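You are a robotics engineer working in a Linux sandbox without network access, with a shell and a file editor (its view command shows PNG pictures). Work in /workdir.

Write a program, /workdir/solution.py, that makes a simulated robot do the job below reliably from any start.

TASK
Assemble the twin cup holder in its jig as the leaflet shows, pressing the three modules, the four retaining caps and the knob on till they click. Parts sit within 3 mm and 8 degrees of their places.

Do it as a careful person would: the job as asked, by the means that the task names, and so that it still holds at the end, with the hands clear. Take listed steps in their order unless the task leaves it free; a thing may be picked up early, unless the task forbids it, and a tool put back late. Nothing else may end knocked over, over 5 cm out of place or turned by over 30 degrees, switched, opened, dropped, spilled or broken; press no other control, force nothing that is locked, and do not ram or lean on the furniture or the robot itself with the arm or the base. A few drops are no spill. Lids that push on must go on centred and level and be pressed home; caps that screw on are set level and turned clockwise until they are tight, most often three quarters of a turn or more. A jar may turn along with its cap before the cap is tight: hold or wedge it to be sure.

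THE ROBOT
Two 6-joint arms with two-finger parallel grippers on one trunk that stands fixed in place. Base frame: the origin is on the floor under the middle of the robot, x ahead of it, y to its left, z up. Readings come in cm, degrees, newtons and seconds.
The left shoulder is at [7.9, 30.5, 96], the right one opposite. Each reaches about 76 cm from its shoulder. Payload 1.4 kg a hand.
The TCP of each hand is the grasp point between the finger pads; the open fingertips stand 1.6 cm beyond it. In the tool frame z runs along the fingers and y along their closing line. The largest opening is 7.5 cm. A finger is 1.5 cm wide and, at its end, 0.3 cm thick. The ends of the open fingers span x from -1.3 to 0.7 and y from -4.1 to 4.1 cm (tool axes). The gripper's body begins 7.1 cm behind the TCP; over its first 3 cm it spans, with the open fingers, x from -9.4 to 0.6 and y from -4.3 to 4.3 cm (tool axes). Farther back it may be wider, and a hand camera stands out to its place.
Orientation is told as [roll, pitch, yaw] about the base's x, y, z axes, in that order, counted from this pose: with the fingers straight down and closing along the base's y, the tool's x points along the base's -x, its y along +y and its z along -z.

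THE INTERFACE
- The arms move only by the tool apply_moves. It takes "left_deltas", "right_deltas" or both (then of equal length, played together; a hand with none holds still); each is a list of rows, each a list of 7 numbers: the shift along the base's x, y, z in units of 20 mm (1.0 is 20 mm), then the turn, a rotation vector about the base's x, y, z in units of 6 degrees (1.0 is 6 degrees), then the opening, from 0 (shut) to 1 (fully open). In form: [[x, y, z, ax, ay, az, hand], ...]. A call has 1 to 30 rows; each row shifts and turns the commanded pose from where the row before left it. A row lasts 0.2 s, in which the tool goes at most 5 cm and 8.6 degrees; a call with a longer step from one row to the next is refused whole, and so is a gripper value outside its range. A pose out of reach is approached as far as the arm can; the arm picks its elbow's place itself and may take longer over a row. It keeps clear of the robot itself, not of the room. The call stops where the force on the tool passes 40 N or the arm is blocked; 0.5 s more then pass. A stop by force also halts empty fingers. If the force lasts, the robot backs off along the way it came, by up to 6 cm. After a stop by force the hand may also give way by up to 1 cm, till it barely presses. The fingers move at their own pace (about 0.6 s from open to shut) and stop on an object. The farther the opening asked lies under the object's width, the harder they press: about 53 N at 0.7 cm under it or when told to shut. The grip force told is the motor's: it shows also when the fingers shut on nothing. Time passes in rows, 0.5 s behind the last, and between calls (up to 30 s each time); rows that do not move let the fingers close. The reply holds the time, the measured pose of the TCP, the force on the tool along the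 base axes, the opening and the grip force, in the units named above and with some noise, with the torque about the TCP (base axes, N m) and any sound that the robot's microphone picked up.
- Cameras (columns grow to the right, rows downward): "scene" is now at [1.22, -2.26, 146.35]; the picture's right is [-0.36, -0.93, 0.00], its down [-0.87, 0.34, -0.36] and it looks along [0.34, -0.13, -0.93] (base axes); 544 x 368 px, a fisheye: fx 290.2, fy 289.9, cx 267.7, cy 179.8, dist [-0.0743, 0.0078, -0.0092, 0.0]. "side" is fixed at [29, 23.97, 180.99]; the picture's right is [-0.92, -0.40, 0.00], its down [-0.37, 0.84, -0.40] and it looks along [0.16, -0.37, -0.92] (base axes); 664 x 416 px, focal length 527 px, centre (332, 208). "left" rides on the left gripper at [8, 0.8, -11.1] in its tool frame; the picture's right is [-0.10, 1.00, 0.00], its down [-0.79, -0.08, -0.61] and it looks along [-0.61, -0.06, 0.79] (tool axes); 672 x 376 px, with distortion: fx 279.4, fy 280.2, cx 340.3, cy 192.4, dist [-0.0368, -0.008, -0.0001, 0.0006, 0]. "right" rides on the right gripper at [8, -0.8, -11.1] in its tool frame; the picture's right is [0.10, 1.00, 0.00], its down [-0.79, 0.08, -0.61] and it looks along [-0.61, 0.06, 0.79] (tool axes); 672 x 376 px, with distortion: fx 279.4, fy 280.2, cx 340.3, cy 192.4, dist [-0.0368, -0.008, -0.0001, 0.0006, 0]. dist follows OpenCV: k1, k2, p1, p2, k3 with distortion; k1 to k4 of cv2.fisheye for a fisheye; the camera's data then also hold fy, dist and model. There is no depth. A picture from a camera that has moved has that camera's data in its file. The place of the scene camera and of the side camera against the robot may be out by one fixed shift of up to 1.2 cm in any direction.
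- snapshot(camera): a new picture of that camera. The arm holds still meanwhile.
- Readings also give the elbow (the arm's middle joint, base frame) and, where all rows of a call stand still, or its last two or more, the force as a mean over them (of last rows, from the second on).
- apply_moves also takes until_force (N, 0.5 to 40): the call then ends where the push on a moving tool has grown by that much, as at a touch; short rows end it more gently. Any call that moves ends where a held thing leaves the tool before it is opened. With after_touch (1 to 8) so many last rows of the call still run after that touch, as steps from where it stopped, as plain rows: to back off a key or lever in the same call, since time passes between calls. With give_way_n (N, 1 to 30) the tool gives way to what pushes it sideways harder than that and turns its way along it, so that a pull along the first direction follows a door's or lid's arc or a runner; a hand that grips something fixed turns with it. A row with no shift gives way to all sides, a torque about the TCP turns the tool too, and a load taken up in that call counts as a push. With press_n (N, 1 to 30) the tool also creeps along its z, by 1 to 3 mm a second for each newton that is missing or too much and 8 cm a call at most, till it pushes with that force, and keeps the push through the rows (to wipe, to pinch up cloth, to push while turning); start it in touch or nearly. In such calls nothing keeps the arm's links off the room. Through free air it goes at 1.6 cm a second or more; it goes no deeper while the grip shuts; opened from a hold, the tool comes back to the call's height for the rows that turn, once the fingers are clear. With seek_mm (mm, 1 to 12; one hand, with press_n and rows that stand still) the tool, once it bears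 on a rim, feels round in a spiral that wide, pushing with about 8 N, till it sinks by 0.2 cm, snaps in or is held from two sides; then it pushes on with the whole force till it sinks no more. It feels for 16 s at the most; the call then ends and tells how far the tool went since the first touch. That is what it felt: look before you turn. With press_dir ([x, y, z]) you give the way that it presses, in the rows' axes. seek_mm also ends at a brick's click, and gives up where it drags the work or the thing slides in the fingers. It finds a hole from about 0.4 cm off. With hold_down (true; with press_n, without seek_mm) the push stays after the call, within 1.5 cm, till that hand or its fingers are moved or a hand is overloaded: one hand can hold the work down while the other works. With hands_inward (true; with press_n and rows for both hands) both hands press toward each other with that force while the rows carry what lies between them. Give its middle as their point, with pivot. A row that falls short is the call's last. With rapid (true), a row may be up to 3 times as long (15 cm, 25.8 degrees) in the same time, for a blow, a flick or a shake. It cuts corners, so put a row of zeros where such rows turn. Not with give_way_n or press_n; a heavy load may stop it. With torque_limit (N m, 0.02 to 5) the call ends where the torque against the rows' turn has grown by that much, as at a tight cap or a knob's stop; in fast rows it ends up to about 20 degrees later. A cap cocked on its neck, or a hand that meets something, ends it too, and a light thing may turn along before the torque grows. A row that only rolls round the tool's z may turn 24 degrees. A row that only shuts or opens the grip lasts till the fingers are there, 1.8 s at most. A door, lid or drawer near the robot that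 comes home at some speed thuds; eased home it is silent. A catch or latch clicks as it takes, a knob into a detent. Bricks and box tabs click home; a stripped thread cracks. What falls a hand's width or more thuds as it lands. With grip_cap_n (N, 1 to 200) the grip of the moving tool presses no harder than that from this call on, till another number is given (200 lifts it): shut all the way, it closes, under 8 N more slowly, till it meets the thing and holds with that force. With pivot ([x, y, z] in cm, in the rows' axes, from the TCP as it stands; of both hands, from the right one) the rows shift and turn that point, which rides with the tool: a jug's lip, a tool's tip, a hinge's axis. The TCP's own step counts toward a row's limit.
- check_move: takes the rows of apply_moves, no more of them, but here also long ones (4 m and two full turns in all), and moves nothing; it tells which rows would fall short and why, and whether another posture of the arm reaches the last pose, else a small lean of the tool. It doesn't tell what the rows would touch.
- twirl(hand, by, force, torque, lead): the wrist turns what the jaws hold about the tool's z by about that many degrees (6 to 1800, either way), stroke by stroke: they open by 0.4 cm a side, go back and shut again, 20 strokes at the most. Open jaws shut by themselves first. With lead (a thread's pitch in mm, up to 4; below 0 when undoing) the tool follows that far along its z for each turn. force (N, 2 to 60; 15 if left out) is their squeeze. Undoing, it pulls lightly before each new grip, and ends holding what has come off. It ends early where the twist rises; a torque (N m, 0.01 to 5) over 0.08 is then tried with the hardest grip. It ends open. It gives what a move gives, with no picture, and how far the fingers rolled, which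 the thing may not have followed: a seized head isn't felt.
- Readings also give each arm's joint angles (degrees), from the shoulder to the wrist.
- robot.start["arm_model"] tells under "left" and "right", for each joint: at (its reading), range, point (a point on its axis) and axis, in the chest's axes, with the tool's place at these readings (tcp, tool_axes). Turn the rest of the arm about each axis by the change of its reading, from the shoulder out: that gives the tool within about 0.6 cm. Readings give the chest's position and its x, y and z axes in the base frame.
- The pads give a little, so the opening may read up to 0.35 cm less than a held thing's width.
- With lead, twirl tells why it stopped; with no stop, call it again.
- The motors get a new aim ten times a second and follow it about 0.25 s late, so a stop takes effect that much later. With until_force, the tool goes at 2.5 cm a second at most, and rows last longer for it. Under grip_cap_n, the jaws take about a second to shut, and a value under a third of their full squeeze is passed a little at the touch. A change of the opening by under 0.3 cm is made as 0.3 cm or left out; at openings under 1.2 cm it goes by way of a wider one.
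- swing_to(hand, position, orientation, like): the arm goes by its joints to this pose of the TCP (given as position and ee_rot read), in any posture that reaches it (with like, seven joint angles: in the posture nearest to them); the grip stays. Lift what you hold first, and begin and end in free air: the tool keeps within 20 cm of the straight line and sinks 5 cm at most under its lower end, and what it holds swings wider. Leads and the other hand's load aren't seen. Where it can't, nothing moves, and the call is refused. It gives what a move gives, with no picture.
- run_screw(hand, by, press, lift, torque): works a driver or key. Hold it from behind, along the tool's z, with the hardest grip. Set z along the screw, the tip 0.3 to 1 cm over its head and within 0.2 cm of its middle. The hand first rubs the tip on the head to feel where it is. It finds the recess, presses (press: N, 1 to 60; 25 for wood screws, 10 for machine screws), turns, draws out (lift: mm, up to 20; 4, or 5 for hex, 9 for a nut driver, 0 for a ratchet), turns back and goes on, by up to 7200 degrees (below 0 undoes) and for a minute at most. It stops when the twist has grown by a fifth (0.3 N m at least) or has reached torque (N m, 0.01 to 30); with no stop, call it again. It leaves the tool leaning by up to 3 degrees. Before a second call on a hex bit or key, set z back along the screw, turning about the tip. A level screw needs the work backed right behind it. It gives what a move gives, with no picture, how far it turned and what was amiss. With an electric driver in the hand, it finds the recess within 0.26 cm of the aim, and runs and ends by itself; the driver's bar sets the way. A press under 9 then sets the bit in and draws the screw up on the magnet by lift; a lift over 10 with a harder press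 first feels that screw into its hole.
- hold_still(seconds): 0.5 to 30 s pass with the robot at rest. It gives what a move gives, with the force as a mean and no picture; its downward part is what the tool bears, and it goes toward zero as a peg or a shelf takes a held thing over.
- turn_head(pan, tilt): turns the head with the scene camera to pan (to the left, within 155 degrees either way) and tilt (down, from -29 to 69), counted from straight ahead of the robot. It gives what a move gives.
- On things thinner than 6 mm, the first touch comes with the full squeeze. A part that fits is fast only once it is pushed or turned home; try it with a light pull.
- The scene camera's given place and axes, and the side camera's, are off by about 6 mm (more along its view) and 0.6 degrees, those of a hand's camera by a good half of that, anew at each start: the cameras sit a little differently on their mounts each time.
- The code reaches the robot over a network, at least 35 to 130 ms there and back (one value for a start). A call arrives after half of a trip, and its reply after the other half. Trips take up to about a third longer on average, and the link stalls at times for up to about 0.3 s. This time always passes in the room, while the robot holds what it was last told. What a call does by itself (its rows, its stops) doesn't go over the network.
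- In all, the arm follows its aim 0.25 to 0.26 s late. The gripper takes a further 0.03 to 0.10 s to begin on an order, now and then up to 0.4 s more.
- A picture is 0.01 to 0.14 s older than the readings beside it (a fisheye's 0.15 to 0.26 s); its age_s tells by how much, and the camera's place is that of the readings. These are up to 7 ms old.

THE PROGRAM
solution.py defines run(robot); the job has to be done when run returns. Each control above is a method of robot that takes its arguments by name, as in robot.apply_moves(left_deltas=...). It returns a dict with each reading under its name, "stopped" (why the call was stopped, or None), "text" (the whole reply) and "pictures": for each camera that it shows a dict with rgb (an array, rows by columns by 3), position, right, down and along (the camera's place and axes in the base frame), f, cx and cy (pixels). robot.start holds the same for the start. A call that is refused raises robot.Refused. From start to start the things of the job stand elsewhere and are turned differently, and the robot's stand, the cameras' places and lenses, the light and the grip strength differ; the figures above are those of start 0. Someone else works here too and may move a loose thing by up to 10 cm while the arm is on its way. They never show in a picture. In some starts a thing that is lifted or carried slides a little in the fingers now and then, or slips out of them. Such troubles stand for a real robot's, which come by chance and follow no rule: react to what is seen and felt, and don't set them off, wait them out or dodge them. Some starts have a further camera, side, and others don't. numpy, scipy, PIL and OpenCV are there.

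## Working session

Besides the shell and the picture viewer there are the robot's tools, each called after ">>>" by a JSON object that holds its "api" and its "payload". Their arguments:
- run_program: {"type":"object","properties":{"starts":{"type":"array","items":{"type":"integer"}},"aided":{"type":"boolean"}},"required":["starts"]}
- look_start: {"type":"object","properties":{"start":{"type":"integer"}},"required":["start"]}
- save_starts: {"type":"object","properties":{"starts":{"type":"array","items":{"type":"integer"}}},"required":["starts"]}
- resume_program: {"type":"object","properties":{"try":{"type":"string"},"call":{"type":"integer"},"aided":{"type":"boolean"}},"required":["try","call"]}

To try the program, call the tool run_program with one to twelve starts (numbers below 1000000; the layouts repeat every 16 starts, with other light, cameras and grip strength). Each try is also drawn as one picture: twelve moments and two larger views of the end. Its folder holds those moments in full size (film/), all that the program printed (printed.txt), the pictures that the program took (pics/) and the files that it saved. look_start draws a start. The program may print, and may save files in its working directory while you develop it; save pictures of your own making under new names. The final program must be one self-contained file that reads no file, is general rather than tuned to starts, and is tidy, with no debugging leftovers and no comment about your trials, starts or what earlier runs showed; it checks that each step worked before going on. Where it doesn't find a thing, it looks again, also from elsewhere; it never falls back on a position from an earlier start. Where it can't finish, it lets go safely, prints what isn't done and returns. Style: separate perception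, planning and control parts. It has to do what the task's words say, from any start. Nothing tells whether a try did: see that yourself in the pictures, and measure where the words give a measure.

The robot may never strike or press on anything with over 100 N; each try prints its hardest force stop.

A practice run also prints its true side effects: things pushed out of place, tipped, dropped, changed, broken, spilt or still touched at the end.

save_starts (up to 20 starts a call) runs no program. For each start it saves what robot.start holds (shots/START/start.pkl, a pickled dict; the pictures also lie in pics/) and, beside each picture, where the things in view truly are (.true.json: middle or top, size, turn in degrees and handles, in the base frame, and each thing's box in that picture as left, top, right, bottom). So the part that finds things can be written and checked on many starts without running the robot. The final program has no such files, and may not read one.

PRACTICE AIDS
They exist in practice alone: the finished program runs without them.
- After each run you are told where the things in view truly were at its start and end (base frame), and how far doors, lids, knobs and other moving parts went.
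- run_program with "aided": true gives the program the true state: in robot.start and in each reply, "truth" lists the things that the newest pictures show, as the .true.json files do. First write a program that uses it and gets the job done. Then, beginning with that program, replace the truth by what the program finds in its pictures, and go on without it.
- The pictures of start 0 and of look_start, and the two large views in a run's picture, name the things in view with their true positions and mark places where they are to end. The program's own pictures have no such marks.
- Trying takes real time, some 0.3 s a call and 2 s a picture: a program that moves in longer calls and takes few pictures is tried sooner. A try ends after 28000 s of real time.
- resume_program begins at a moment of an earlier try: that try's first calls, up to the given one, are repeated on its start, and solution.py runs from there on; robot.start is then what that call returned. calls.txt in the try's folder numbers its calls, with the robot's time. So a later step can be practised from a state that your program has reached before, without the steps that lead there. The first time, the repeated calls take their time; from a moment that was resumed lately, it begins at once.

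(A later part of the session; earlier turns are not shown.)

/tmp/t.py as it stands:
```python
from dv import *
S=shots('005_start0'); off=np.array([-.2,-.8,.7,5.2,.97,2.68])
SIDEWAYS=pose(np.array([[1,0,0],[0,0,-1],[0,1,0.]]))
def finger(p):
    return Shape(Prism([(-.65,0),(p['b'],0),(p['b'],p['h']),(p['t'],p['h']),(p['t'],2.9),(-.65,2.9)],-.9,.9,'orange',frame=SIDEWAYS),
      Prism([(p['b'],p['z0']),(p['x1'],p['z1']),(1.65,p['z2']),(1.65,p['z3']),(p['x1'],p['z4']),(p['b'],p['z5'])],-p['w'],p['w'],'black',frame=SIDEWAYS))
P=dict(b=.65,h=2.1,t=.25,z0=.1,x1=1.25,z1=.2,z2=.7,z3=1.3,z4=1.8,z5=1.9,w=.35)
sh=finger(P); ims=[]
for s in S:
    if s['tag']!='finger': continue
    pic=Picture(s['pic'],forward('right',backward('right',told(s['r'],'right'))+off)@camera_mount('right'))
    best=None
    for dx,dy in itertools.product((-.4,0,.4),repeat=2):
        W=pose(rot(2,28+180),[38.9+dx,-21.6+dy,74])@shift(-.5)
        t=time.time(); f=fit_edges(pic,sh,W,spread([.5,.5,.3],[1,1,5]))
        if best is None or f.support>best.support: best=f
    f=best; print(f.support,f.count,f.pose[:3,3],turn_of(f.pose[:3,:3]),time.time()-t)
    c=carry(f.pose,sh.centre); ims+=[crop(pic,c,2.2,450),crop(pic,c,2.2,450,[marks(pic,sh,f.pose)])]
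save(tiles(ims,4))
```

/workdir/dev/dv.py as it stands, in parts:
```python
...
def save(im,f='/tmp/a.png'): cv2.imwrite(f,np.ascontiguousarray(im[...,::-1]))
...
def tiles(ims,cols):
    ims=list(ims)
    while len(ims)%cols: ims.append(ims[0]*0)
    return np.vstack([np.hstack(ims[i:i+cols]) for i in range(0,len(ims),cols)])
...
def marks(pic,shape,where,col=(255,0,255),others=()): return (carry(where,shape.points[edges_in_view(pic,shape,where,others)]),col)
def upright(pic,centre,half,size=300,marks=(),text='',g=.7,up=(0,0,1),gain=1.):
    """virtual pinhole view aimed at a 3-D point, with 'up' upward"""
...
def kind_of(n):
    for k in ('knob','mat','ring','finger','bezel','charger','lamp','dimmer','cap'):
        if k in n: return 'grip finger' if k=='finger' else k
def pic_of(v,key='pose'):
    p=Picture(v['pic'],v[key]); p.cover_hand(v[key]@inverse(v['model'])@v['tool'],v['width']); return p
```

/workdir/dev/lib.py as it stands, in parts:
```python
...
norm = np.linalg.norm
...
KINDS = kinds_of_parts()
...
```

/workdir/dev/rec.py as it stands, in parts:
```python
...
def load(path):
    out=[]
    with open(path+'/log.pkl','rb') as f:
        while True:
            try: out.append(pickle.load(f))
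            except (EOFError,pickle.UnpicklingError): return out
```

```bash
cd /workdir/dev && cat src/45_search.py src/47_finding.py src/50_calibration.py src/70_arm.py
```

```text
# ======================================================================================
# Perception: searching for outlines
# ======================================================================================

class PlanView:
    """A picture as seen from straight above on a level plane, and the edges in it."""

    def __init__(self, picture, low, high, height, cell):
        self.low, self.cell = np.asarray(low, float), cell
        xs, ys = (np.arange(a, b, cell) for a, b in zip(low, high))
        self.points = np.stack(np.broadcast_arrays(xs[None], ys[:, None], height), -1)
        self.pixels = picture.project(self.points)
        self.valid = picture.shows(self.pixels, 1).astype(np.float32)
        self.grey = picture.sample(picture.tone, self.pixels).mean(2)

    def edge_field(self, blur, full=0.04):
        """Each cell's edge as a vector at twice its angle, of length one at full contrast."""
        tone = cv2.GaussianBlur(np.log(self.grey + 25), (0, 0), blur)
        across, down = (cv2.Sobel(tone, -1, *order) * (blur / 8) for order in ((1, 0), (0, 1)))
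        square = across ** 2 + down ** 2
        scale = self.valid / (square + full ** 2)
        return (across ** 2 - down ** 2) * scale, 2 * across * down * scale

    def match(self, field, points, tangents):
        """How well the edges bear out an outline whose origin lies at each cell, from -1 to 1."""
        half = int(np.abs(points[:, :2]).max() / self.cell) + 2
        cells = np.rint(points[:, :2] / self.cell).astype(int) + half
        angle = 2 * np.arctan2(tangents[:, 0], -tangents[:, 1])
        sums = []
        for image, weights in zip((*field, self.valid), (np.cos(angle), np.sin(angle), 1.0)):
            kernel = np.zeros((2 * half + 1,) * 2, np.float32)
            np.add.at(kernel, (cells[:, 1], cells[:, 0]), weights)
            sums.append(cv2.filter2D(image, -1, kernel, borderType=cv2.BORDER_CONSTANT))
        return (sums[0] + sums[1]) / np.maximum(sums[2], 0.6 * len(points))

    def peaks(self, score, floor, apart, most):
        """The cells of the highest separate peaks."""
        size = 2 * int(apart / self.cell) + 1
        rows, columns = np.nonzero((score == cv2.dilate(score, np.ones((size, size), np.uint8))) & (score > floor))
        order = np.argsort(-score[rows, columns])[:most]
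        return list(zip(rows[order], columns[order]))


def search_outline(picture, shape, low, high, levels, yaws, cell, most=3):
    """The likeliest level poses of a shape, by the rims of its top face, with that face at one of the levels."""
    top = shape.prisms[0].high
    rim = (np.abs(shape.points[:, 2] - top) < 1e-3)
    found = []
    for level in levels:
        view = PlanView(picture, low, high, level, cell)
        field = view.edge_field(1.3)
        for yaw in yaws:
            turned = rot(2, yaw)
            score = view.match(field, shape.points[rim] @ turned.T, shape.tangents[rim] @ turned.T)
            found += [(score[k], pose(turned, view.points[k] - top * Z_AXIS)) for k in view.peaks(score, 0, 3, 1)]
    found.sort(key=lambda item: -item[0])
    return found[:most]


def fit_housing(picture, expected, doubt, hiders=()):
    """The housing's pose in a picture whose camera is known to about doubt (cm, at the housing)."""
    prior = spread(2 * doubt + 0.2, 3 * doubt + 0.5)
    best = fit_edges(picture, HOUSING, expected, prior, hiders) if doubt < 0.6 else Fit(expected)
    if best.support < 0.6:
        reach = 14 + 2 * doubt
        levels = expected[2, 3] + np.array([0, -0.8, 0.8]) * doubt
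        yaws = heading(expected) + np.linspace(-3, 3, 5) * min(doubt, 3)
        for _, start in search_outline(picture, HOUSING, expected[:2, 3] - reach, expected[:2, 3] + reach,
                                       levels, yaws, 0.25):
            fit = fit_edges(picture, HOUSING, start, prior, hiders, (10, 8, 6, 4, 3, 2, 2))
            best = max(best, fit, key=lambda f: f.support)
    return best


def fit_camera_mount(picture, mount, opening):
    """The camera's pose in the tool frame, from the outlines of the dark fingers against what lies behind."""
    pieces = [(a + (b - a) * t, unit(b - a), outward) for line, outward in ((FINGER_FRONT, 1), (FINGER_BACK, -1))
              for a, b in zip(line, line[1:]) for t in (0.125, 0.375, 0.625, 0.875)]
    points, tangents, outward = (np.array(column) for column in zip(*pieces))
    points = on_both_fingers(points, opening).reshape(-1, 3)
    tangents, outward = on_both_fingers(tangents, 0).reshape(-1, 3), np.r_[outward, -outward]
    prior, now, grey = spread(0.3, 0.25), mount, picture.tone.mean(2)
    for reach in (16, 10, 6, 3, 2, 2):
        picture.pose = now
        pixels, normals = picture.normals(points, tangents)
        normals *= np.sign(((picture.project(points + 0.01 * outward[:, None] * Y_AXIS) - pixels) * normals)
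                           .sum(1, keepdims=True))
        offsets = np.arange(-reach - 1, reach + 1.01, 0.25)
        profile = picture.sample(grey, pixels[:, None] + offsets[:, None] * normals[:, None], cv2.INTER_CUBIC)
        rise, offsets = profile[:, 8:] - profile[:, :-8], offsets[4:-4]
        best = (rise * np.exp(-0.5 * (offsets / reach) ** 2)).argmax(1)
        by_point = -picture.slopes(points, normals)
        slopes = np.c_[by_point, np.cross(points - now[:3, 3], by_point) * DEG]
        trust = (rise.max(1) > 12) / 0.5 ** 2
        step, information = robust_step(slopes, offsets[best], trust, reach, prior, gap(now, mount))
        now = nudge(now, step)
    return Fit(now, np.mean((np.abs(offsets[best] - slopes @ step) < 0.7) & (trust > 0)), len(points), information)


# ======================================================================================
# Perception: finding the parts
# ======================================================================================

HUES = {"orange": (5, 36), "yellow": (40, 68), "green": (100, 170), "blue": (190, 240)}
COLOURS = ["plain", "dark", *HUES]


def colour_map(picture):
    """Each pixel's index in COLOURS, judged against the light table."""
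    tone = cv2.GaussianBlur(picture.tone, (0, 0), 0.7)
    few = tone[::4, ::4].reshape(-1, 3)
    grey = few.mean(1)
    white = np.median(few[(np.ptp(few, axis=1) < 0.35 * grey) & (grey >= np.median(grey))], 0)
    hue, saturation, value = cv2.split(cv2.cvtColor(tone * (white.mean() / white), cv2.COLOR_RGB2HSV))
    around = cv2.morphologyEx(cv2.resize(value, None, fx=0.25, fy=0.25, interpolation=cv2.INTER_AREA),
                              cv2.MORPH_CLOSE, np.ones((25, 25), np.uint8))
    colours = (value < 0.52 * cv2.resize(around, value.shape[::-1])).astype(np.uint8)
    vivid = (saturation > 0.33) & (saturation * value > 22)
    for name, (low, high) in HUES.items():
        colours[vivid & (hue > low) & (hue < high)] = COLOURS.index(name)
    return colours


@dataclass(eq=False)
class Sighting:
    kind: Kind
    fit: Fit
    score: float
    distance: float
    margin: float = 1.0     # by how much it beats the best unlike pose

    @property
    def middle(self):
        return carry(self.fit.pose, self.kind.shape.centre)


class Finder:
    """Finds parts in one picture. Hiders are (shape, pose) pairs that may stand in the way."""

    def __init__(self, picture, hiders=()):
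        self.picture, self.hiders, self.eye = picture, list(hiders), picture.pose[:3, 3]
        self.colours = colour_map(picture)

    def _skin_in_view(self, shape, poses):
        """For a stack of poses: the pixels of the skin points, the area each shows, and the colour there."""
        points = carry(poses, shape.skin)
        toward = self.eye - points
        depth = -toward @ self.picture.pose[:3, 2]
        facing = np.maximum((shape.skin_normals @ np.swapaxes(poses[..., :3, :3], -1, -2) * toward).sum(-1), 0)
        area = facing * (shape.prisms[0].spacing * self.picture.focal[0]) ** 2 / np.maximum(depth, 1) ** 3
        pixels = self.picture.project(points)
        index = np.clip(pixels + 0.5, 0, self.picture.size - 1).astype(int)
        return pixels, area * self.picture.shows(pixels, 1), self.colours[index[..., 1], index[..., 0]]

    @staticmethod
    def _agreement(shape, area, seen):
        """The share of the main colour's area that shows it, and a bonus or malus for the other colours."""
        main = shape.prisms[0].colour
        shares = []
        for colour in dict.fromkeys(p.colour for p in shape.prisms):
            own = area * (shape.colours == colour)
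            right = seen == COLOURS.index(colour) if colour in (main, "blue", "dark") else seen != COLOURS.index(main)
            if colour == main == "plain":
                right = seen <= 1
            shares.append(((own * right).sum(-1) / np.maximum(own.sum(-1), 1e-6), own.sum(-1) / (area.sum(-1) + 1e-6)))
        return shares[0][0], sum((share - 0.7) * np.minimum(12 * part, 0.5) for share, part in shares[1:])

    def judge(self, kind, start, prior, reaches=(5, 3, 2, 2), expected=None):
        """Fits the part from a pose, and scores it by its edges and its colours (from 0 to about 1)."""
        shape = kind.shape
        near = [(other, there) for other, there in self.hiders
                if segment_gap(there[:3, 3], self.eye, start[:3, 3]) < other.radius + shape.radius + 1]
        fit = fit_edges(self.picture, shape, start, prior, near, reaches, expected)
        _, area, seen = self._skin_in_view(shape, fit.pose)
        facing = np.flatnonzero(area > 0)
        for other, there in [(shape, fit.pose), *near]:
            into = inverse(there)
            area[facing[other.hides(carry(into @ fit.pose, shape.skin[facing]), carry(into, self.eye))]] = 0
        share, bonus = self._agreement(shape, area, seen)
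        in_view = min(1.0, fit.count / (0.6 * len(shape.seen_edges(carry(inverse(fit.pose), self.eye))) + 1))
        score = (fit.support * share + 0.5 * bonus) * in_view
        return Sighting(kind, fit, score, norm(carry(fit.pose, shape.centre) - self.eye))

    def on_table(self, kind, starts, doubt=0.25):
        """The best fit among poses on the table, with its margin over those that lie another way."""
        found = sorted((self.judge(kind, start, spread((1, 1, doubt), (0.7, 0.7, 12))) for start in starts),
                       key=lambda s: -s.score)
        unlike = [s for s in found if turn_between(kind, s.fit.pose, found[0].fit.pose) > 25]
        found[0].margin = found[0].score - unlike[0].score if unlike else 1.0
        return found[0]

    def _poses_for_blob(self, kind, pixels, rests, most=6):
        """The poses on the table at which the part best covers a blob of its colour."""
        shape, centre, poses = kind.shape, pixels.mean(0), []
        main = shape.colours == kind.colour
        for rest in rests:
            height = carry(kind.rests[rest], shape.centre)[2]
            place = self.picture.at_height(centre, height)
            yaws = np.arange(0, 360 / (kind.folds if kind.downs[rest][2] else 1), 15.0)
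            stack = kind.lying(rest, yaws, place)
            shown, area, _ = self._skin_in_view(shape, stack)
            middles = (shown * (area * main)[..., None]).sum(1) / ((area * main).sum(1, keepdims=True) + 1e-6)
            stack[:, :3, 3] += place - self.picture.at_height(middles, height)
            poses.append(stack)
        poses = np.concatenate(poses)
        _, area, seen = self._skin_in_view(shape, poses)
        share, bonus = self._agreement(shape, area, seen)
        size = (area * main).sum(1)
        scores = share * size / np.maximum(size + len(pixels) - share * size, size) + 0.5 * bonus
        chosen = []
        for k in np.argsort(-scores):
            if len(chosen) < most and scores[k] > 0.35 and all(turn_between(kind, poses[k], c) > 25 for c in chosen):
                chosen.append(poses[k])
        return chosen

    def _by_colour(self, kind, low, high, rests):
        mask = (self.colours == COLOURS.index(kind.colour)) & (self.picture.covered == 0)
        if kind.colour == "dark":
            mask &= ~self.picture.shadow_of(self.hiders)
        _, labels, stats, centres = cv2.connectedComponentsWithStats(
            cv2.morphologyEx(mask.astype(np.uint8), cv2.MORPH_OPEN, np.ones((2, 2), np.uint8), anchor=(0, 0)))
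        places = self.picture.at_height(centres, TABLE_Z + 1.2)
        depth = (places - self.eye) @ self.picture.pose[:3, 2]
        usual = len(kind.shape.skin) / 4 * (kind.shape.prisms[0].spacing * self.picture.focal[0]) ** 2
        sizes = stats[:, cv2.CC_STAT_AREA] / (usual * norm(places - self.eye, axis=1) / depth ** 3)
        for k in np.flatnonzero((places[:, :2] > low).all(1) & (places[:, :2] < high).all(1)
                                & (sizes > 0.25) & (sizes < 3.5)):
            pixels = np.argwhere(labels == k)[:, ::-1].astype(float)
            pieces = [pixels]
            if sizes[k] > 1.2 and len(kind.places) > 1:
                along = (pixels - pixels.mean(0)) @ np.linalg.svd(pixels - pixels.mean(0), False)[2][0]
                pieces += [pixels[along < 0], pixels[along >= 0]]
            yield from filter(None, (self._poses_for_blob(kind, piece, rests) for piece in pieces))

    def _by_outline(self, kind, low, high):
        top = kind.shape.prisms[0].high
        rim = np.abs(kind.shape.points[:, 2] - top) < 1e-3
        small = kind.shape.radius < 2
        view = PlanView(self.picture, low, high, TABLE_Z + top, 0.13 if small else 0.25)
        field = view.edge_field(1.2, 0.012 if kind.colour == "plain" else 0.04)
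        yaws = np.arange(0, 180, 15 if kind.shape.radius < 6 else 4) if kind.folds else [0]
        scores = np.array([view.match(field, kind.shape.points[rim] @ rot(2, yaw).T,
                                      kind.shape.tangents[rim] @ rot(2, yaw).T) for yaw in yaws])
        for cell in view.peaks(scores.max(0), 0.3 if small else 0.22, 1.2 if small else 3, 2 * len(kind.places) + 6):
            yaw = yaws[scores[:, cell[0], cell[1]].argmax()]
            yield [kind.lying(0, yaw + half, view.points[cell]) for half in ((0, 180) if kind.folds == 1 else (0,))]

    def find(self, kind, low, high, tumbled=False, doubt=0.25):
        """Sightings of a kind on the table, between two corners; tumbled ones may lie any way."""
        if kind.colour == "plain" or kind.shape.radius > 3:
            candidates = self._by_outline(kind, low, high)
        else:
            usual = [1] if kind.clicks else []
            candidates = self._by_colour(kind, low, high, range(len(kind.rests)) if tumbled else [0, *usual])
        found = []
        for sighting in sorted((self.on_table(kind, starts, doubt) for starts in candidates), key=lambda s: -s.score):
            if sighting.score > 0.3 and all(norm(sighting.middle - s.middle) > 1.3 for s in found):
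                found.append(sighting)
        return found


def segment_gap(point, start, end):
    along = np.clip((point - start) @ (end - start) / ((end - start) @ (end - start)), 0, 1)
    return norm(start + along * (end - start) - point)


def turn_between(kind, a, b):
    """The angle between two poses of a part, its symmetry allowed for."""
    traces = np.einsum("sij,ij->s", a[:3, :3] @ kind.symmetries[:, :3, :3], b[:3, :3])
    return np.arccos(np.clip((traces.max() - 1) / 2, -1, 1)) / DEG


# ======================================================================================
# Perception: where the hand truly is
# ======================================================================================

class Calibration:
    """How one arm's true joints and camera differ from its readings, learned from known things in view.

    The values are a shift of the arm's base, a step of the camera on its mount, and for each joint
    an offset, the play toward its last motion, the sag under load and the play toward that load.
    """

    USUAL = np.r_[np.zeros(15), -0.18, -0.07, -0.03, -0.02, -0.08, -0.05, 0, 0.09, 0, 0.35, 0.2, 0, 0, 0, 0, 0.02, 0.05, 0]
    DOUBT = np.r_[3, 3, 0.2, np.full(6, np.inf), 2, 1.5, 1.5, 4, 3, 3, np.full(6, 0.05),
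                  0.01, 0.04, 0.1, 0.2, 0.2, 0.2, 0.01, 0.01, 0.01, 0.05, 0.05, 0.05]
    SCATTER = np.diag([0.04, 0.04, 0.04, 0.12, 0.12, 0.12]) ** 2

    def __init__(self, hand, mount):
        self.hand, self.mount = hand, mount.pose
        self.values, self.views = self.USUAL.copy(), []
        unsure = np.linalg.inv(mount.information + spread(0.3, 0.25)) + np.linalg.inv(spread(0.05, 0.1))
        self.prior = np.diag(self.DOUBT ** -2.0)
        self.prior[3:9, 3:9] = np.linalg.inv(unsure)

    def _traits(self, q, trend):
        load = weight_torques(self.hand, q)
        return np.stack([np.ones_like(load), trend + 0 * load, load, np.tanh(load / 0.05)], -2)

    def _tool(self, values, q, traits):
        return shift(*values[:3]) @ forward(self.hand, q + (values[9:].reshape(4, 6) * traits).sum(-2))

    def tool(self, q, trend):
        """The tool's true pose at these readings, the joints having last moved with that trend."""
        return self._tool(self.values, q, self._traits(q, trend))

    def camera(self):
        """The camera's true pose in the tool frame."""
        return nudge(self.mount, self.values[3:9])

    def readings(self, tool, trend=0.0):
        """The joint readings at which the tool truly has that pose; NaN where it is out of reach."""
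        true = backward(self.hand, shift(*-self.values[:3]) @ tool)
        return true - (self.values[9:].reshape(4, 6) * self._traits(true - self.values[9:15], trend)).sum(-2)

    def learn(self, q, trend, picture, fit, truth, unsure=0.0):
        """Takes in that a thing fitted in the picture truly has a pose (known but for the variances unsure)."""
        camera = truth @ inverse(fit.pose) @ picture.pose
        to_camera = lever(camera[:3, 3] - truth[:3, 3])
        variance = np.linalg.inv(fit.information + spread(50, 100)) + np.eye(6) * unsure
        weight = np.linalg.cholesky(np.linalg.inv(to_camera @ variance @ to_camera.T + self.SCATTER)).T
        self.views.append((q, self._traits(q, trend), camera, weight))
        self.views = self.views[:15] + self.views[15:][-60:]
        qs, traits, cameras, weights = (np.array(column) for column in zip(*self.views))

        def misfit(values):
            errors = gap(self._tool(values, qs, traits) @ nudge(self.mount, values[3:9]), cameras)
            return (weights @ errors[..., None])[..., 0]

        errors = misfit(self.values)
        slopes = np.stack([misfit(self.values + step) - errors for step in np.eye(len(self.values)) * 0.01], -1) * 100
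        trust = np.ones(len(qs))
        for _ in range(4):
            weighted = (slopes * trust[:, None, None]).reshape(-1, len(self.values))
            step = -np.linalg.solve(weighted.T @ slopes.reshape(weighted.shape) + self.prior,
                                    weighted.T @ errors.ravel() + self.prior @ (self.values - self.USUAL))
            trust = 1 / (1 + ((errors + slopes @ step) ** 2).sum(1) / 25)
        self.values = self.values + step


# ======================================================================================
# Control: one arm
# ======================================================================================

class Halted(Exception):
    """A move was stopped before its end."""


class Arm:
    """Moves one arm by its joints, aiming past each target by what the joint's friction holds back."""

    FRICTION = np.array([0.37, 1.6, 1.0, 0.77, 0.6, 0.66])
    DROOP = np.array([0.0, -0.3, 0.0, -0.12, 0.0, 0.05])

    def __init__(self, robot, hand):
        self.robot, self.hand = robot, hand
        self.grip, self.trend = MAX_OPENING, np.zeros(6)
        self.reply = self.q = self.width = self.aim = self.lag = None
        self._read(robot.start)
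        mount = fit_camera_mount(Picture(robot.start["pictures"][hand]), camera_mount(hand), self.width)
        self.calibration = Calibration(hand, mount)

    @property
    def tool(self):
        return self.calibration.tool(self.q, self.trend)

    def _read(self, reply):
        """Takes the joint angles from a reply, refined by the finer figures of the tool's pose."""
        side, angles = SIDE[self.hand], reply[self.hand + "_joint angles"]
        q = np.array([-side * angles[0], angles[1], angles[3], angles[4], side * (angles[5] - 90), side * angles[6]])
        rotation = Rotation.from_euler("xyz", reply[self.hand + "_ee_rot"], degrees=True).as_matrix() @ FINGERS_DOWN
        points, axes, _, tool = joint_axes(self.hand, q)
        scale = np.repeat([3.0, 1.0], 3)
        slopes = np.c_[np.cross(axes, tool[:3, 3] - points) * DEG, axes] * scale
        error = gap(pose(rotation, reply[self.hand + "_position"]), tool) * scale
        q = q + np.linalg.solve(slopes @ slopes.T + np.eye(6), slopes @ error)
        if self.q is not None:
            self.trend = np.clip(self.trend + np.where(np.abs(q - self.q) > 0.1, (q - self.q) / 0.2, 0), -1, 1)
        self.reply, self.q, self.width = reply, q, reply[self.hand + "_width"]

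    def take_over(self):
        """Sets the robot's commanded pose to where the arm is, so that it is known from here on."""
        self.aim = forward(self.hand, self.q)
        self.lag = np.zeros(6)
        angles = Rotation.from_matrix(self.aim[:3, :3] @ FINGERS_DOWN).as_euler("xyz", degrees=True)
        self._read(self.robot.swing_to(hand=self.hand, position=self.aim[:3, 3].tolist(), orientation=angles.tolist(),
                                       like=list(self.reply[self.hand + "_joint angles"])))

    def _rows(self, aims):
        rows = []
        for aim in aims:
            step = gap(aim, self.aim)
            count = int(max(norm(step[:3]) / 4.9, norm(step[3:]) / 8.5)) + 1
            rows += [[*(step / count / np.repeat([2, 6], 3)).tolist(), self.grip / MAX_OPENING]] * count
            self.aim = aim
        return rows

    def _send(self, rows, **options):
        for first in range(0, len(rows), 30):
            self._read(self.robot.apply_moves(**{self.hand + "_deltas": rows[first:first + 30]}, **options))
            if self.reply["stopped"]:
                raise Halted(self.reply["stopped"])

    def follow(self, targets, rest=1):
        """Runs through the joint targets, one a row, and rests for some rows."""
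        here, lag, aims = self.q, backward(self.hand, self.aim) - self.q, []
        for target in targets:
            moving = np.abs(target - here) > 0.02
            lag = np.where(moving, self.DROOP + np.sign(target - here) * self.FRICTION, lag)
            here = np.where(moving, target, here)
            aims.append(forward(self.hand, here + lag))
        self._send(self._rows(aims + aims[-1:] * rest))

    def glide(self, waypoints, rest=1, pace=1.0):
        """Moves smoothly through the joint waypoints."""
        path = np.array([self.q, *waypoints])
        tools = forward(self.hand, path)
        steps = gap(tools[1:], tools[:-1])
        rows = np.max([norm(steps[:, :3], axis=1) / 4, norm(steps[:, 3:], axis=1) / 7,
                       np.abs(np.diff(path, axis=0)).max(1) / 7], axis=0) / pace
        marks = np.r_[0, np.cumsum(rows + 1e-6)]
        count = int(marks[-1] + min(2.0, 2 * marks[-1])) + 1
        speed = np.minimum(np.minimum(np.arange(1, count + 1), np.arange(count, 0, -1)), 3)
        places = np.cumsum(speed) / speed.sum() * marks[-1]
        self.follow(np.stack([np.interp(places, marks, joint) for joint in path.T], 1), rest)

    def look(self):
        """A picture from the hand's camera, placed by the calibration."""
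        picture = Picture(self.robot.snapshot(camera=self.hand)["pictures"][self.hand])
        self.place(picture)
        picture.cover_hand(self.tool, self.width)
        return picture

    def place(self, picture):
        picture.pose = self.tool @ self.calibration.camera()
```

```bash
cd /workdir/dev && cat dv.py exp_data.py rec.py build.py t.py shots.py; ls /workdir /workdir/runs /workdir/start0 /workdir/start0/pics
```

```text
"""Development helpers."""
import sys; sys.path.insert(0,'/workdir/dev')
from lib import *
from shots import shots
import rec, pickle, time
np.set_printoptions(precision=2,suppress=True,linewidth=170)
def gam(im,g=0.6): return (255*(im/255.)**g).astype('u1')
def save(im,f='/tmp/a.png'): cv2.imwrite(f,np.ascontiguousarray(im[...,::-1]))
def told(r,h): return pose(Rotation.from_euler('xyz',r[h+'_ee_rot'],degrees=True).as_matrix()@FINGERS_DOWN,r[h+'_position'])
def tiles(ims,cols):
    ims=list(ims)
    while len(ims)%cols: ims.append(ims[0]*0)
    return np.vstack([np.hstack(ims[i:i+cols]) for i in range(0,len(ims),cols)])
def crop(pic,centre,half,size=300,marks=(),text='',g=.7):
    """zoomed crop round a 3-D point; marks: list of (points3d, colour)"""
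    c=pic.project(np.array(centre,float)); w=half*280/norm(centre-pic.pose[:3,3]); k=size/(2*w)
    M=np.array([[k,0,size/2-k*c[0]],[0,k,size/2-k*c[1]]]); im=cv2.warpAffine(gam(pic.rgb,g),M,(size,size),flags=cv2.INTER_CUBIC)
    for P,col in marks:
        if len(P):
            for u in pic.project(P)@M[:,:2].T+M[:,2]:
                if np.abs(u).max()<5000: cv2.circle(im,(int(u[0]*8),int(u[1]*8)),8,col,-1,cv2.LINE_AA,3)
    for i,t in enumerate(text.split('\n')): cv2.putText(im,t,(3,12+13*i),0,.42,(255,255,0),1,cv2.LINE_AA)
    return im
def marks(pic,shape,where,col=(255,0,255),others=()): return (carry(where,shape.points[edges_in_view(pic,shape,where,others)]),col)
def upright(pic,centre,half,size=300,marks=(),text='',g=.7,up=(0,0,1),gain=1.):
    """virtual pinhole view aimed at a 3-D point, with 'up' upward"""
    centre=np.array(centre,float); e=pic.pose[:3,3]; z=unit(centre-e); x=unit(np.cross(z,up)); y=np.cross(z,x); d=norm(centre-e)
    u=(np.arange(size)-size/2+.5)/size*2*half; P=centre+u[None,:,None]*x+u[:,None,None]*y
    im=gam(np.clip(pic.sample(pic.rgb,pic.project(P),cv2.INTER_CUBIC)*gain,0,255),g)
    for Q,col in marks:
        if len(Q):
            v=np.asarray(Q)-e; v=np.c_[v@x,v@y]/(v@z)[:,None]*d/half*size/2+size/2-.5
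            for w in v:
                if np.abs(w).max()<5000: cv2.circle(im,(int(w[0]*8),int(w[1]*8)),7,col,-1,cv2.LINE_AA,3)
    for i,t in enumerate(text.split('\n')): cv2.putText(im,t,(3,12+13*i),0,.42,(255,255,0),1,cv2.LINE_AA)
    return im
def escore(pic,shape,where,others=(),cap=.08,mean=False):
    i=edges_in_view(pic,shape,where,others)
    if len(i)<2: return 0.
    px,n=pic.normals(carry(where,shape.points[i]),shape.tangents[i]@where[:3,:3].T)
    o,s,l=pic.edge_strength(px,n,1); v=np.sqrt(np.minimum(s[:,len(o)//2]/l.mean(1),3*cap)/cap)
    return v.mean() if mean else v.sum()
def scan(make,P,views,keys,span,n=9,rounds=2,refit=None,mean=True):
    P=dict(P)
    for r in range(rounds):
        for k in keys:
            sp=(span[k] if isinstance(span,dict) else span)/(1+r); xs=P[k]+np.linspace(-sp,sp,n); sc=[]
            for x in xs:
                sh=make({**P,k:x}); sc.append(sum(escore(p,sh,w,mean=mean) for p,w in views))
            sc=np.array(sc); j=int(np.clip(sc.argmax(),1,n-2)); c=np.polyfit(xs[j-1:j+2]-xs[j],sc[j-1:j+2],2)
            P[k]=float(xs[j]+np.clip(-c[1]/2/min(c[0],-1e-9),-sp/4,sp/4))
        if refit: views=refit(make(P),views)
        print({k:round(v,3) for k,v in P.items()},flush=True)
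    return P,views
MASK=np.zeros((376,672),'u1')
cv2.fillPoly(MASK,[np.array([[120,305],[160,245],[262,148],[276,150],[264,300],[345,296],[345,335],[405,335],[408,165],[422,162],[545,300],[480,376],[130,376]])],1)
def load_views(run):
    """pictures of a data run with their readings; housing pose"""
    L=rec.load('/workdir/runs/'+run); H=[kw['H'] for n,kw,r,t in L if n=='note:H'][0]; start=L[0][2]
    return [s for s in shots(run)],H,start
def calibrate(run,h,verbose=False):
    S,H,start=load_views(run); S=[s for s in S if s['cam']==h]
    cal=Calibration(h,fit_camera_mount(Picture(start['pictures'][h]),camera_mount(h),7.5)); out=[]
    for s in S:
        n=s['note']; p=Picture(s['pic'],n['tool']@cal.mount); p.cover_hand(n['tool'],n['width']); f=fit_housing(p,H,.5 if len(out)>2 else 1.5)
        s['p']=p; s['f']=f; s['ok']=f.support>.75 and f.count>200
        if s['ok']:
            e=gap(cal.tool(n['q'],n['trend']),H@inverse(f.pose)@p.pose@inverse(cal.camera())); cal.learn(n['q'],n['trend'],p,f,H); s['pred']=e; out.append(s)
    for s in S:
        n=s['note']; s['model']=cal.tool(n['q'],n['trend'])@cal.camera()
        if s['ok']: s['true']=H@inverse(s['f'].pose)@s['p'].pose; s['res']=gap(s['model']@inverse(cal.camera()),s['true']@inverse(cal.camera()))
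    return cal,S,H,start
def kind_of(n):
    for k in ('knob','mat','ring','finger','bezel','charger','lamp','dimmer','cap'):
        if k in n: return 'grip finger' if k=='finger' else k
def pic_of(v,key='pose'):
    p=Picture(v['pic'],v[key]); p.cover_hand(v[key]@inverse(v['model'])@v['tool'],v['width']); return p
import sys,time,pickle; sys.path.insert(0,'/workdir/dev'); import rec
np.set_printoptions(precision=2,suppress=True,linewidth=170)
HIST=[]
class XArm(Arm):
    def follow(s,targets,rest=1):
        q0=s.q; l0=backward(s.hand,s.aim)-s.q; Arm.follow(s,targets,rest); HIST.append((s.hand,q0,targets[-1],s.q,backward(s.hand,s.aim),len(targets),rest,l0))
def okq(q,m=3): return np.isfinite(q).all() and (q>JOINT_LOW+m).all() and (q<JOINT_HIGH-m).all() and q[2]>28
def run(robot):
    robot=rec.Rec(robot); t0=time.time(); rng=np.random.default_rng(1)
    arms={h:XArm(robot,h) for h in HANDS}; H=None; first={}
    for h,a in arms.items():
        p=Picture(robot.start['pictures'][h]); a.place(p); p.cover_hand(a.tool,a.width)
        F=search_outline(p,HOUSING,(25,-55),(80,40),HOUSING_TOP+np.array([-2,0,2]),np.arange(-110,-69,4),.3)
        f=max((fit_housing(p,w,1.5) for v,w in F[:2]),key=lambda f:f.support); first[h]=(p,f)
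    good=[f for p,f in first.values() if f.support>.7]
    H=pose(rot(2,np.mean([heading(f.pose) for f in good])),np.r_[np.mean([f.pose[:2,3] for f in good],0),HOUSING_TOP])
    for h,a in arms.items():
        p,f=first[h]
        if f.support>.7:
            for k in range(2): a.calibration.views=[]; a.calibration.learn(a.q,a.trend,p,f,H)
        a.take_over()
    robot.note('H',H=H)
    def goto(a,T,rest=1):
        q=a.calibration.readings(T)
        if not okq(q): return False
        a.glide([q],rest); return True
    def shot(a,tag,doubt):
        robot.note(tag,q=a.q,trend=a.trend,tool=a.tool,width=a.width); p=a.look(); f=fit_housing(p,H,doubt)
        if f.support>.7 and f.count>200: a.calibration.learn(a.q,a.trend,p,f,H)
        open('fits.txt','a').write(f'{a.hand} {tag} {f.support:.2f} {f.count} {gap(f.pose,H)}\n')
    def park(a): a.grip=0.; goto(a,pose(attitude(0,0),(26,33*SIDE[a.hand],99)))
    for a in arms.values(): park(a)
    for h,a in arms.items():
        ys=(-5,12,30) if h=='left' else (-8,-24,-40)
        for x,y,lean,z in [(42,y,12,96) for y in ys]+[(58,y,28,95) for y in ys[::-1]]:
            if goto(a,pose(attitude(0,lean),(x,y,z))): shot(a,'survey',1.5)
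        n=0; a.grip=4.
        for k in range(4000):
            T=pose(attitude(rng.uniform(-110,110),rng.uniform(-10,35),rng.uniform(-8,8)),carry(H,[rng.uniform(-9,9),rng.uniform(-5,5),rng.uniform(7,10)]))
            if okq(a.calibration.readings(T)):
                goto(a,T); shot(a,'house',.5); n+=1
                if n>=(12 if h=='right' else 8): break
        if h=='right':
            T=pose(attitude(0,15),(48,-22,89)); goto(a,T,2); robot.note('steps')
            for sg in (1,-1):
                a.follow([a.q+sg*1.0],2)
                for st in (.05,.05,.1,.1,.2,.2,.4):
                    q0=a.q; aim=backward(h,a.aim)+sg*st; a._send(a._rows([forward(h,aim)]*2)); open('fits.txt','a').write(f'step {sg*st} {a.q-q0} lag {aim-a.q}\n')
            for k in range(10): a.follow([a.q+rng.normal(0,.3,6)],1)
        tr=robot.start['truth']; done=set()
        for t in sorted(tr,key=lambda t:t['name']):
            c=np.array(t['centre']); side='left' if c[1]>0 else 'right'
            if side!=h or t['name'] in done or 'finger' in t['name']: continue
            done.add(t['name']); n=0
            for k in range(300):
                T=pose(attitude(rng.uniform(-70,70),rng.uniform(0,40)),c*[1,1,0]+[0,0,88]); 
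                T[:3,3]-=T[:3,2]*[6,6,0]
                if okq(a.calibration.readings(T)) and T[1,3]>-44 and T[0,3]<64:
                    goto(a,T); shot(a,t['name'],.5); n+=1
                    if n>=2: break
        goto(a,pose(attitude(0,15),(44,20*SIDE[h],96))); park(a)
        print(h,a.calibration.values[:21])
    pickle.dump(HIST,open('hist.pkl','wb')); print('time',time.time()-t0,t0)
"""Development wrapper: records every call and reply to log.pkl."""
import pickle, time, atexit
class Rec:
    def __init__(s, robot):
        s._r=robot; s.start=robot.start; s.Refused=robot.Refused; s.log=[('start',{},robot.start,0.0)]; s.t0=time.time()
        s.f=open('log.pkl','wb'); pickle.dump(s.log[0],s.f); s.n=0
    def __getattr__(s,name):
        fn=getattr(s._r,name)
        def call(**kw):
            s.n+=1
            r=fn(**kw)
            q=dict(r)
            pickle.dump((name,kw,q,time.time()-s.t0),s.f); s.f.flush()
            return r
        return call
    def note(s,tag,**kw):
        pickle.dump(('note:'+tag,kw,{},time.time()-s.t0),s.f); s.f.flush()
def load(path):
    out=[]
    with open(path+'/log.pkl','rb') as f:
        while True:
            try: out.append(pickle.load(f))
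            except (EOFError,pickle.UnpicklingError): return out
import sys,glob
src=''.join(open(f).read() for f in sorted(glob.glob('/workdir/dev/src/*.py')))
open('/workdir/dev/lib.py','w').write(src)
if len(sys.argv)>1:
    extra='' if sys.argv[1]=='final' else '\n'+open(f'/workdir/dev/{sys.argv[1]}.py').read()
    open('/workdir/solution.py','w').write(src.rstrip('\n')+'\n'+extra)
from dv import *
D=pickle.load(open('d008.pkl','rb')); ALL=[]; tm={}
for (st,h),(V,H,val,truth) in D.items():
    for i,v in enumerate(V):
        if v['tag']=='house' and i%3: continue
        p=pic_of(v); F=Finder(p,[(HOUSING,H)]); e=p.pose[:3,3]
        for k in KINDS.values():
            t=time.time(); S=F.find(k,np.maximum(e[:2]-40,(30,-50)),np.minimum(e[:2]+45,(83,38)),doubt=.5); tm[k.name]=tm.get(k.name,0)+time.time()-t
            for s in S: ALL.append((st,h,i,k.name,s.fit.pose,s.middle,s.score,s.distance,s.margin,s.fit.support))
        tm['n']=tm.get('n',0)+1
print({k:round(v/tm['n'],3) for k,v in tm.items()}); pickle.dump(ALL,open('/tmp/all.pkl','wb'))
for st in (1,2,6):
    print('start',st)
    for k in KINDS:
        A=sorted([a for a in ALL if a[0]==st and a[3]==k],key=lambda a:-a[6]); C=[]
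        for a in A:
            for c in C:
                if norm(c[0][5]-a[5])<1.5: c.append(a); break
            else: C.append([a])
        print(' ',k,' '.join(f'({c[0][5][0]:.0f},{c[0][5][1]:.0f}) {c[0][6]:.2f}x{len(c)}'+(f'/{sum(turn_between(KINDS[k],a[4],c[0][4])>20 for a in c)}' if KINDS[k].folds else '') for c in C[:len(KINDS[k].places)+3]))
import rec, numpy as np
def shots(run):
    """(tag, picture, last reading, note) for every snapshot of a run."""
    out=[]; last=None; tag=''; nk={}
    for n,kw,r,t in rec.load('/workdir/runs/'+run):
        if n.startswith('note:'): tag=n[5:]; nk=kw
        elif n=='snapshot': out.append(dict(tag=tag,cam=kw['camera'],pic=r['pictures'][kw['camera']],r=last,note=nk,truth=r.get('truth')))
        elif 't' in r: last=r
    return out
/workdir:
dev
pics
runs
shots
solution.py
start0

/workdir/runs:
002_start0
003_start0
004_start0
005_start0
006_start0
007_start0
008_start1
008_start2
008_start6

/workdir/start0:
pics

/workdir/start0/pics:
000_left.json
000_left.png
000_right.json
000_right.png
000_scene.json
000_scene.png
000_side.json
000_side.png
```

View /workdir/start0/pics/000_scene.png

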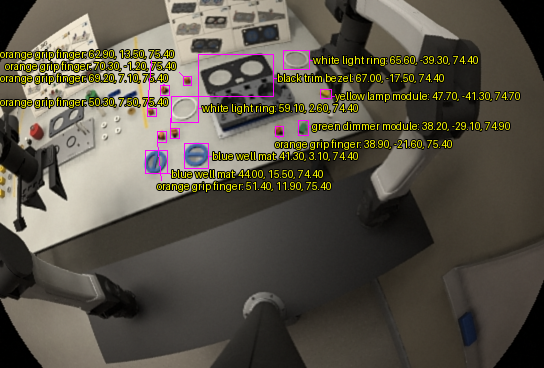

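```bash
cd /workdir/dev && cat > t.py <<'E'
from dv import *
D=pickle.load(open('d008.pkl','rb')); ALL=pickle.load(open('/tmp/all.pkl','rb'))
for (st,h),(V,H,val,truth) in D.items():
    print(st,h,[ (i,v['tag'][:14],int(v['ok'])) for i,v in enumerate(V) if v['tag'] not in('house','survey')])
for t in D[(1,'right')][3]: print(t)
E
python t.py
```

```text
1 left [(12, 'blue well mat', 1), (13, 'blue well mat', 1)]
1 right [(17, 'black charger ', 1), (18, 'black charger ', 1), (19, 'black trim bez', 0), (20, 'black trim bez', 0), (21, 'green dimmer m', 1), (22, 'green dimmer m', 1), (23, 'silver dimmer ', 1), (24, 'silver dimmer ', 1), (25, 'white light ri', 0), (26, 'white light ri', 0), (27, 'white retainin', 1), (28, 'white retainin', 1), (29, 'yellow lamp mo', 1), (30, 'yellow lamp mo', 1)]
2 left [(13, 'blue well mat', 1), (14, 'blue well mat', 0), (15, 'white light ri', 0), (16, 'white light ri', 1)]
2 right [(17, 'black charger ', 1), (18, 'black charger ', 1), (19, 'green dimmer m', 0), (20, 'green dimmer m', 1), (21, 'silver dimmer ', 0), (22, 'silver dimmer ', 0), (23, 'white retainin', 1), (24, 'white retainin', 1), (25, 'yellow lamp mo', 1), (26, 'yellow lamp mo', 0)]
6 left [(11, 'blue well mat', 0), (12, 'blue well mat', 1), (13, 'white light ri', 0), (14, 'white light ri', 0)]
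6 right [(17, 'black charger ', 1), (18, 'black charger ', 1), (19, 'black trim bez', 0), (20, 'black trim bez', 0), (21, 'green dimmer m', 0), (22, 'green dimmer m', 1), (23, 'silver dimmer ', 1), (24, 'silver dimmer ', 1), (25, 'white retainin', 1), (26, 'white retainin', 1), (27, 'yellow lamp mo', 1), (28, 'yellow lamp mo', 1)]
{'name': 'blue well mat', 'centre': [52.7, 19.7, 74.4], 'size': [7.1, 7.1, 0.9], 'yaw': -85.0, 'tilt': 0, 'foot_top_z': [74.0, 74.9]}
{'name': 'white light ring', 'centre': [68.5, 12.0, 74.4], 'size': [8.7, 8.7, 0.8], 'yaw': -90.0, 'tilt': 0, 'foot_top_z': [74.0, 74.8]}
{'name': 'blue well mat', 'centre': [42.3, 11.9, 74.4], 'size': [7.1, 7.1, 0.9], 'yaw': 90.0, 'tilt': 0, 'foot_top_z': [74.0, 74.9]}
{'name': 'white light ring', 'centre': [65.6, -27.3, 74.4], 'size': [8.7, 8.7, 0.8], 'yaw': 68.0, 'tilt': 0, 'foot_top_z': [74.0, 74.8]}
{'name': 'orange grip finger', 'centre': [41.3, -2.7, 75.4], 'size': [2.3, 1.8, 2.9], 'yaw': -108.0, 'tilt': 0, 'foot_top_z': [74.0, 76.9]}
{'name': 'orange grip finger', 'centre': [35.4, -4.4, 75.4], 'size': [2.3, 1.8, 2.9], 'yaw': -163.0, 'tilt': 0, 'foot_top_z': [74.0, 76.9]}
{'name': 'orange grip finger', 'centre': [75.5, 7.9, 75.4], 'size': [2.3, 1.8, 2.9], 'yaw': -80.0, 'tilt': 0, 'foot_top_z': [74.0, 76.9]}
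{'name': 'orange grip finger', 'centre': [69.3, 23.7, 75.4], 'size': [2.3, 1.8, 2.9], 'yaw': 29.0, 'tilt': 0, 'foot_top_z': [74.0, 76.9]}
{'name': 'orange grip finger', 'centre': [35.2, 23.7, 75.4], 'size': [2.3, 1.8, 2.9], 'yaw': 108.0, 'tilt': 0, 'foot_top_z': [74.0, 76.9]}
{'name': 'orange grip finger', 'centre': [60.9, 25.9, 75.4], 'size': [2.3, 1.8, 2.9], 'yaw': -124.0, 'tilt': 0, 'foot_top_z': [74.0, 76.9]}
{'name': 'black trim bezel', 'centre': [66.3, -7.3, 74.4], 'size': [23.2, 11.8, 0.8], 'yaw': -96.0, 'tilt': 0, 'foot_top_z': [74.0, 74.8]}
{'name': 'black charger module', 'centre': [37.8, -21.5, 75.0], 'size': [2.4, 2.0, 4.0], 'yaw': -143.0, 'tilt': 90, 'foot_top_z': [74.0, 76.0]}
{'name': 'yellow lamp module', 'centre': [41.8, -7.8, 74.7], 'size': [1.4, 2.0, 2.9], 'yaw': -59.0, 'tilt': 90, 'foot_top_z': [74.0, 75.4]}
{'name': 'green dimmer module', 'centre': [49.6, -25.7, 74.9], 'size': [1.8, 1.8, 4.6], 'yaw': 59.0, 'tilt': 90, 'foot_top_z': [74.0, 75.8]}
{'name': 'silver dimmer knob', 'centre': [52.4, -37.9, 74.7], 'size': [2.1, 2.1, 1.5], 'yaw': -86.0, 'tilt': 0, 'foot_top_z': [74.0, 75.5]}
{'name': 'white retaining cap', 'centre': [44.6, -26.1, 74.6], 'size': [1.6, 1.6, 1.2], 'yaw': 121.0, 'tilt': 0, 'foot_top_z': [74.0, 75.2]}
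```

```bash
cd /workdir/dev && cat > t.py <<'E'
from dv import *
D=pickle.load(open('d008.pkl','rb')); ALL=pickle.load(open('/tmp/all.pkl','rb'))
ims=[]
for kind,half in (('charger',3.2),('lamp',2.6),('dimmer',3.2),('cap',1.6),('knob',2)):
    A=sorted([a for a in ALL if a[3]==kind and a[6]>.55],key=lambda a:a[7])
    n=0
    for a in A:
        V,H,val,truth=D[(a[0],a[1])]
        if not any(kind_of(t['name'])==kind and norm(np.array(t['centre'])-a[5])<2.5 for t in truth): continue
        p=pic_of(V[a[2]]); ims.append(upright(p,a[5],half,250,text=f'{a[0]} {a[1]} {a[2]} d{a[7]:.0f} s{a[6]:.2f}',g=.55 if kind=='charger' else .8)); n+=1
        if n==6: break
    ims+= [ims[0]*0]*(6-n)
save(tiles(ims,6))
E
python t.py
```

```text
(no output)
```

View /tmp/a.png

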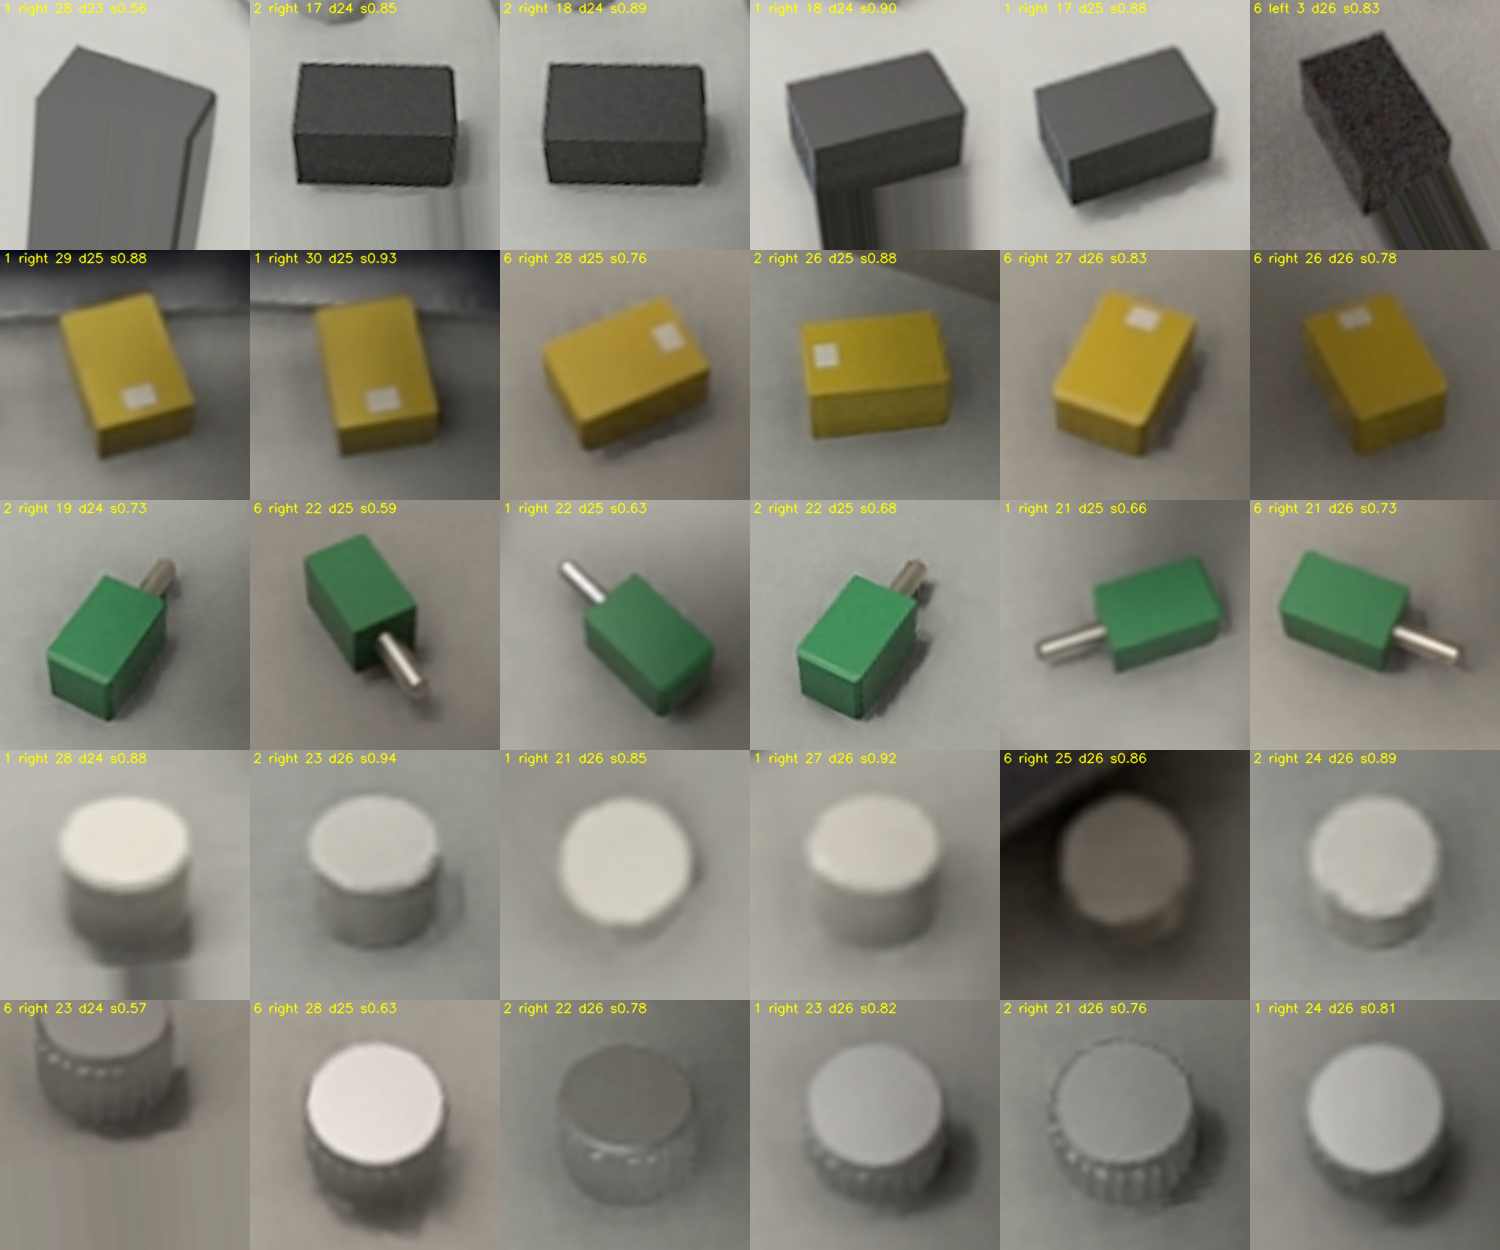

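```bash
cd /workdir/dev && cat > t.py <<'E'
from dv import *
D=pickle.load(open('d008.pkl','rb')); ALL=pickle.load(open('/tmp/all.pkl','rb'))
ims=[]
for (st,h),(V,H,val,truth) in D.items():
    t=[t for t in truth if 'charger' in t['name']]
    if not t: continue
    A=[a for a in ALL if a[0]==st and a[3]=='charger' and a[6]>.5 and norm(a[5]-t[0]['centre'])<2.5 and a[1]==h]
    for a in A:
        p=pic_of(V[a[2]]); ims.append(upright(p,a[5],3.2,200,text=f'{a[0]} {a[1]} {a[2]} d{a[7]:.0f} s{a[6]:.2f}',g=.55))
print(len(ims))
save(tiles(ims[:42],7))
ims=[]
for kind,half in (('bezel',13),('mat',4.5),('ring',5.5)):
    A=sorted([a for a in ALL if a[3]==kind and a[6]>.4],key=lambda a:a[7])
    n=0
    for a in A:
        V,H,val,truth=D[(a[0],a[1])]
        if not any(kind_of(t['name'])==kind and norm(np.array(t['centre'])-a[5])<2.5 for t in truth): continue
        p=pic_of(V[a[2]]); ims.append(upright(p,a[5],half,400,text=f'{a[0]} {a[1]} {a[2]} d{a[7]:.0f} s{a[6]:.2f}',g=.7,marks=[marks(p,KINDS[kind].shape,a[4])] if n%2 else [])); n+=1
        if n==4: break
    ims+= [ims[0]*0]*(4-n)
save(tiles(ims,4),'/tmp/b.png')
E
python t.py
```

```text
22
```

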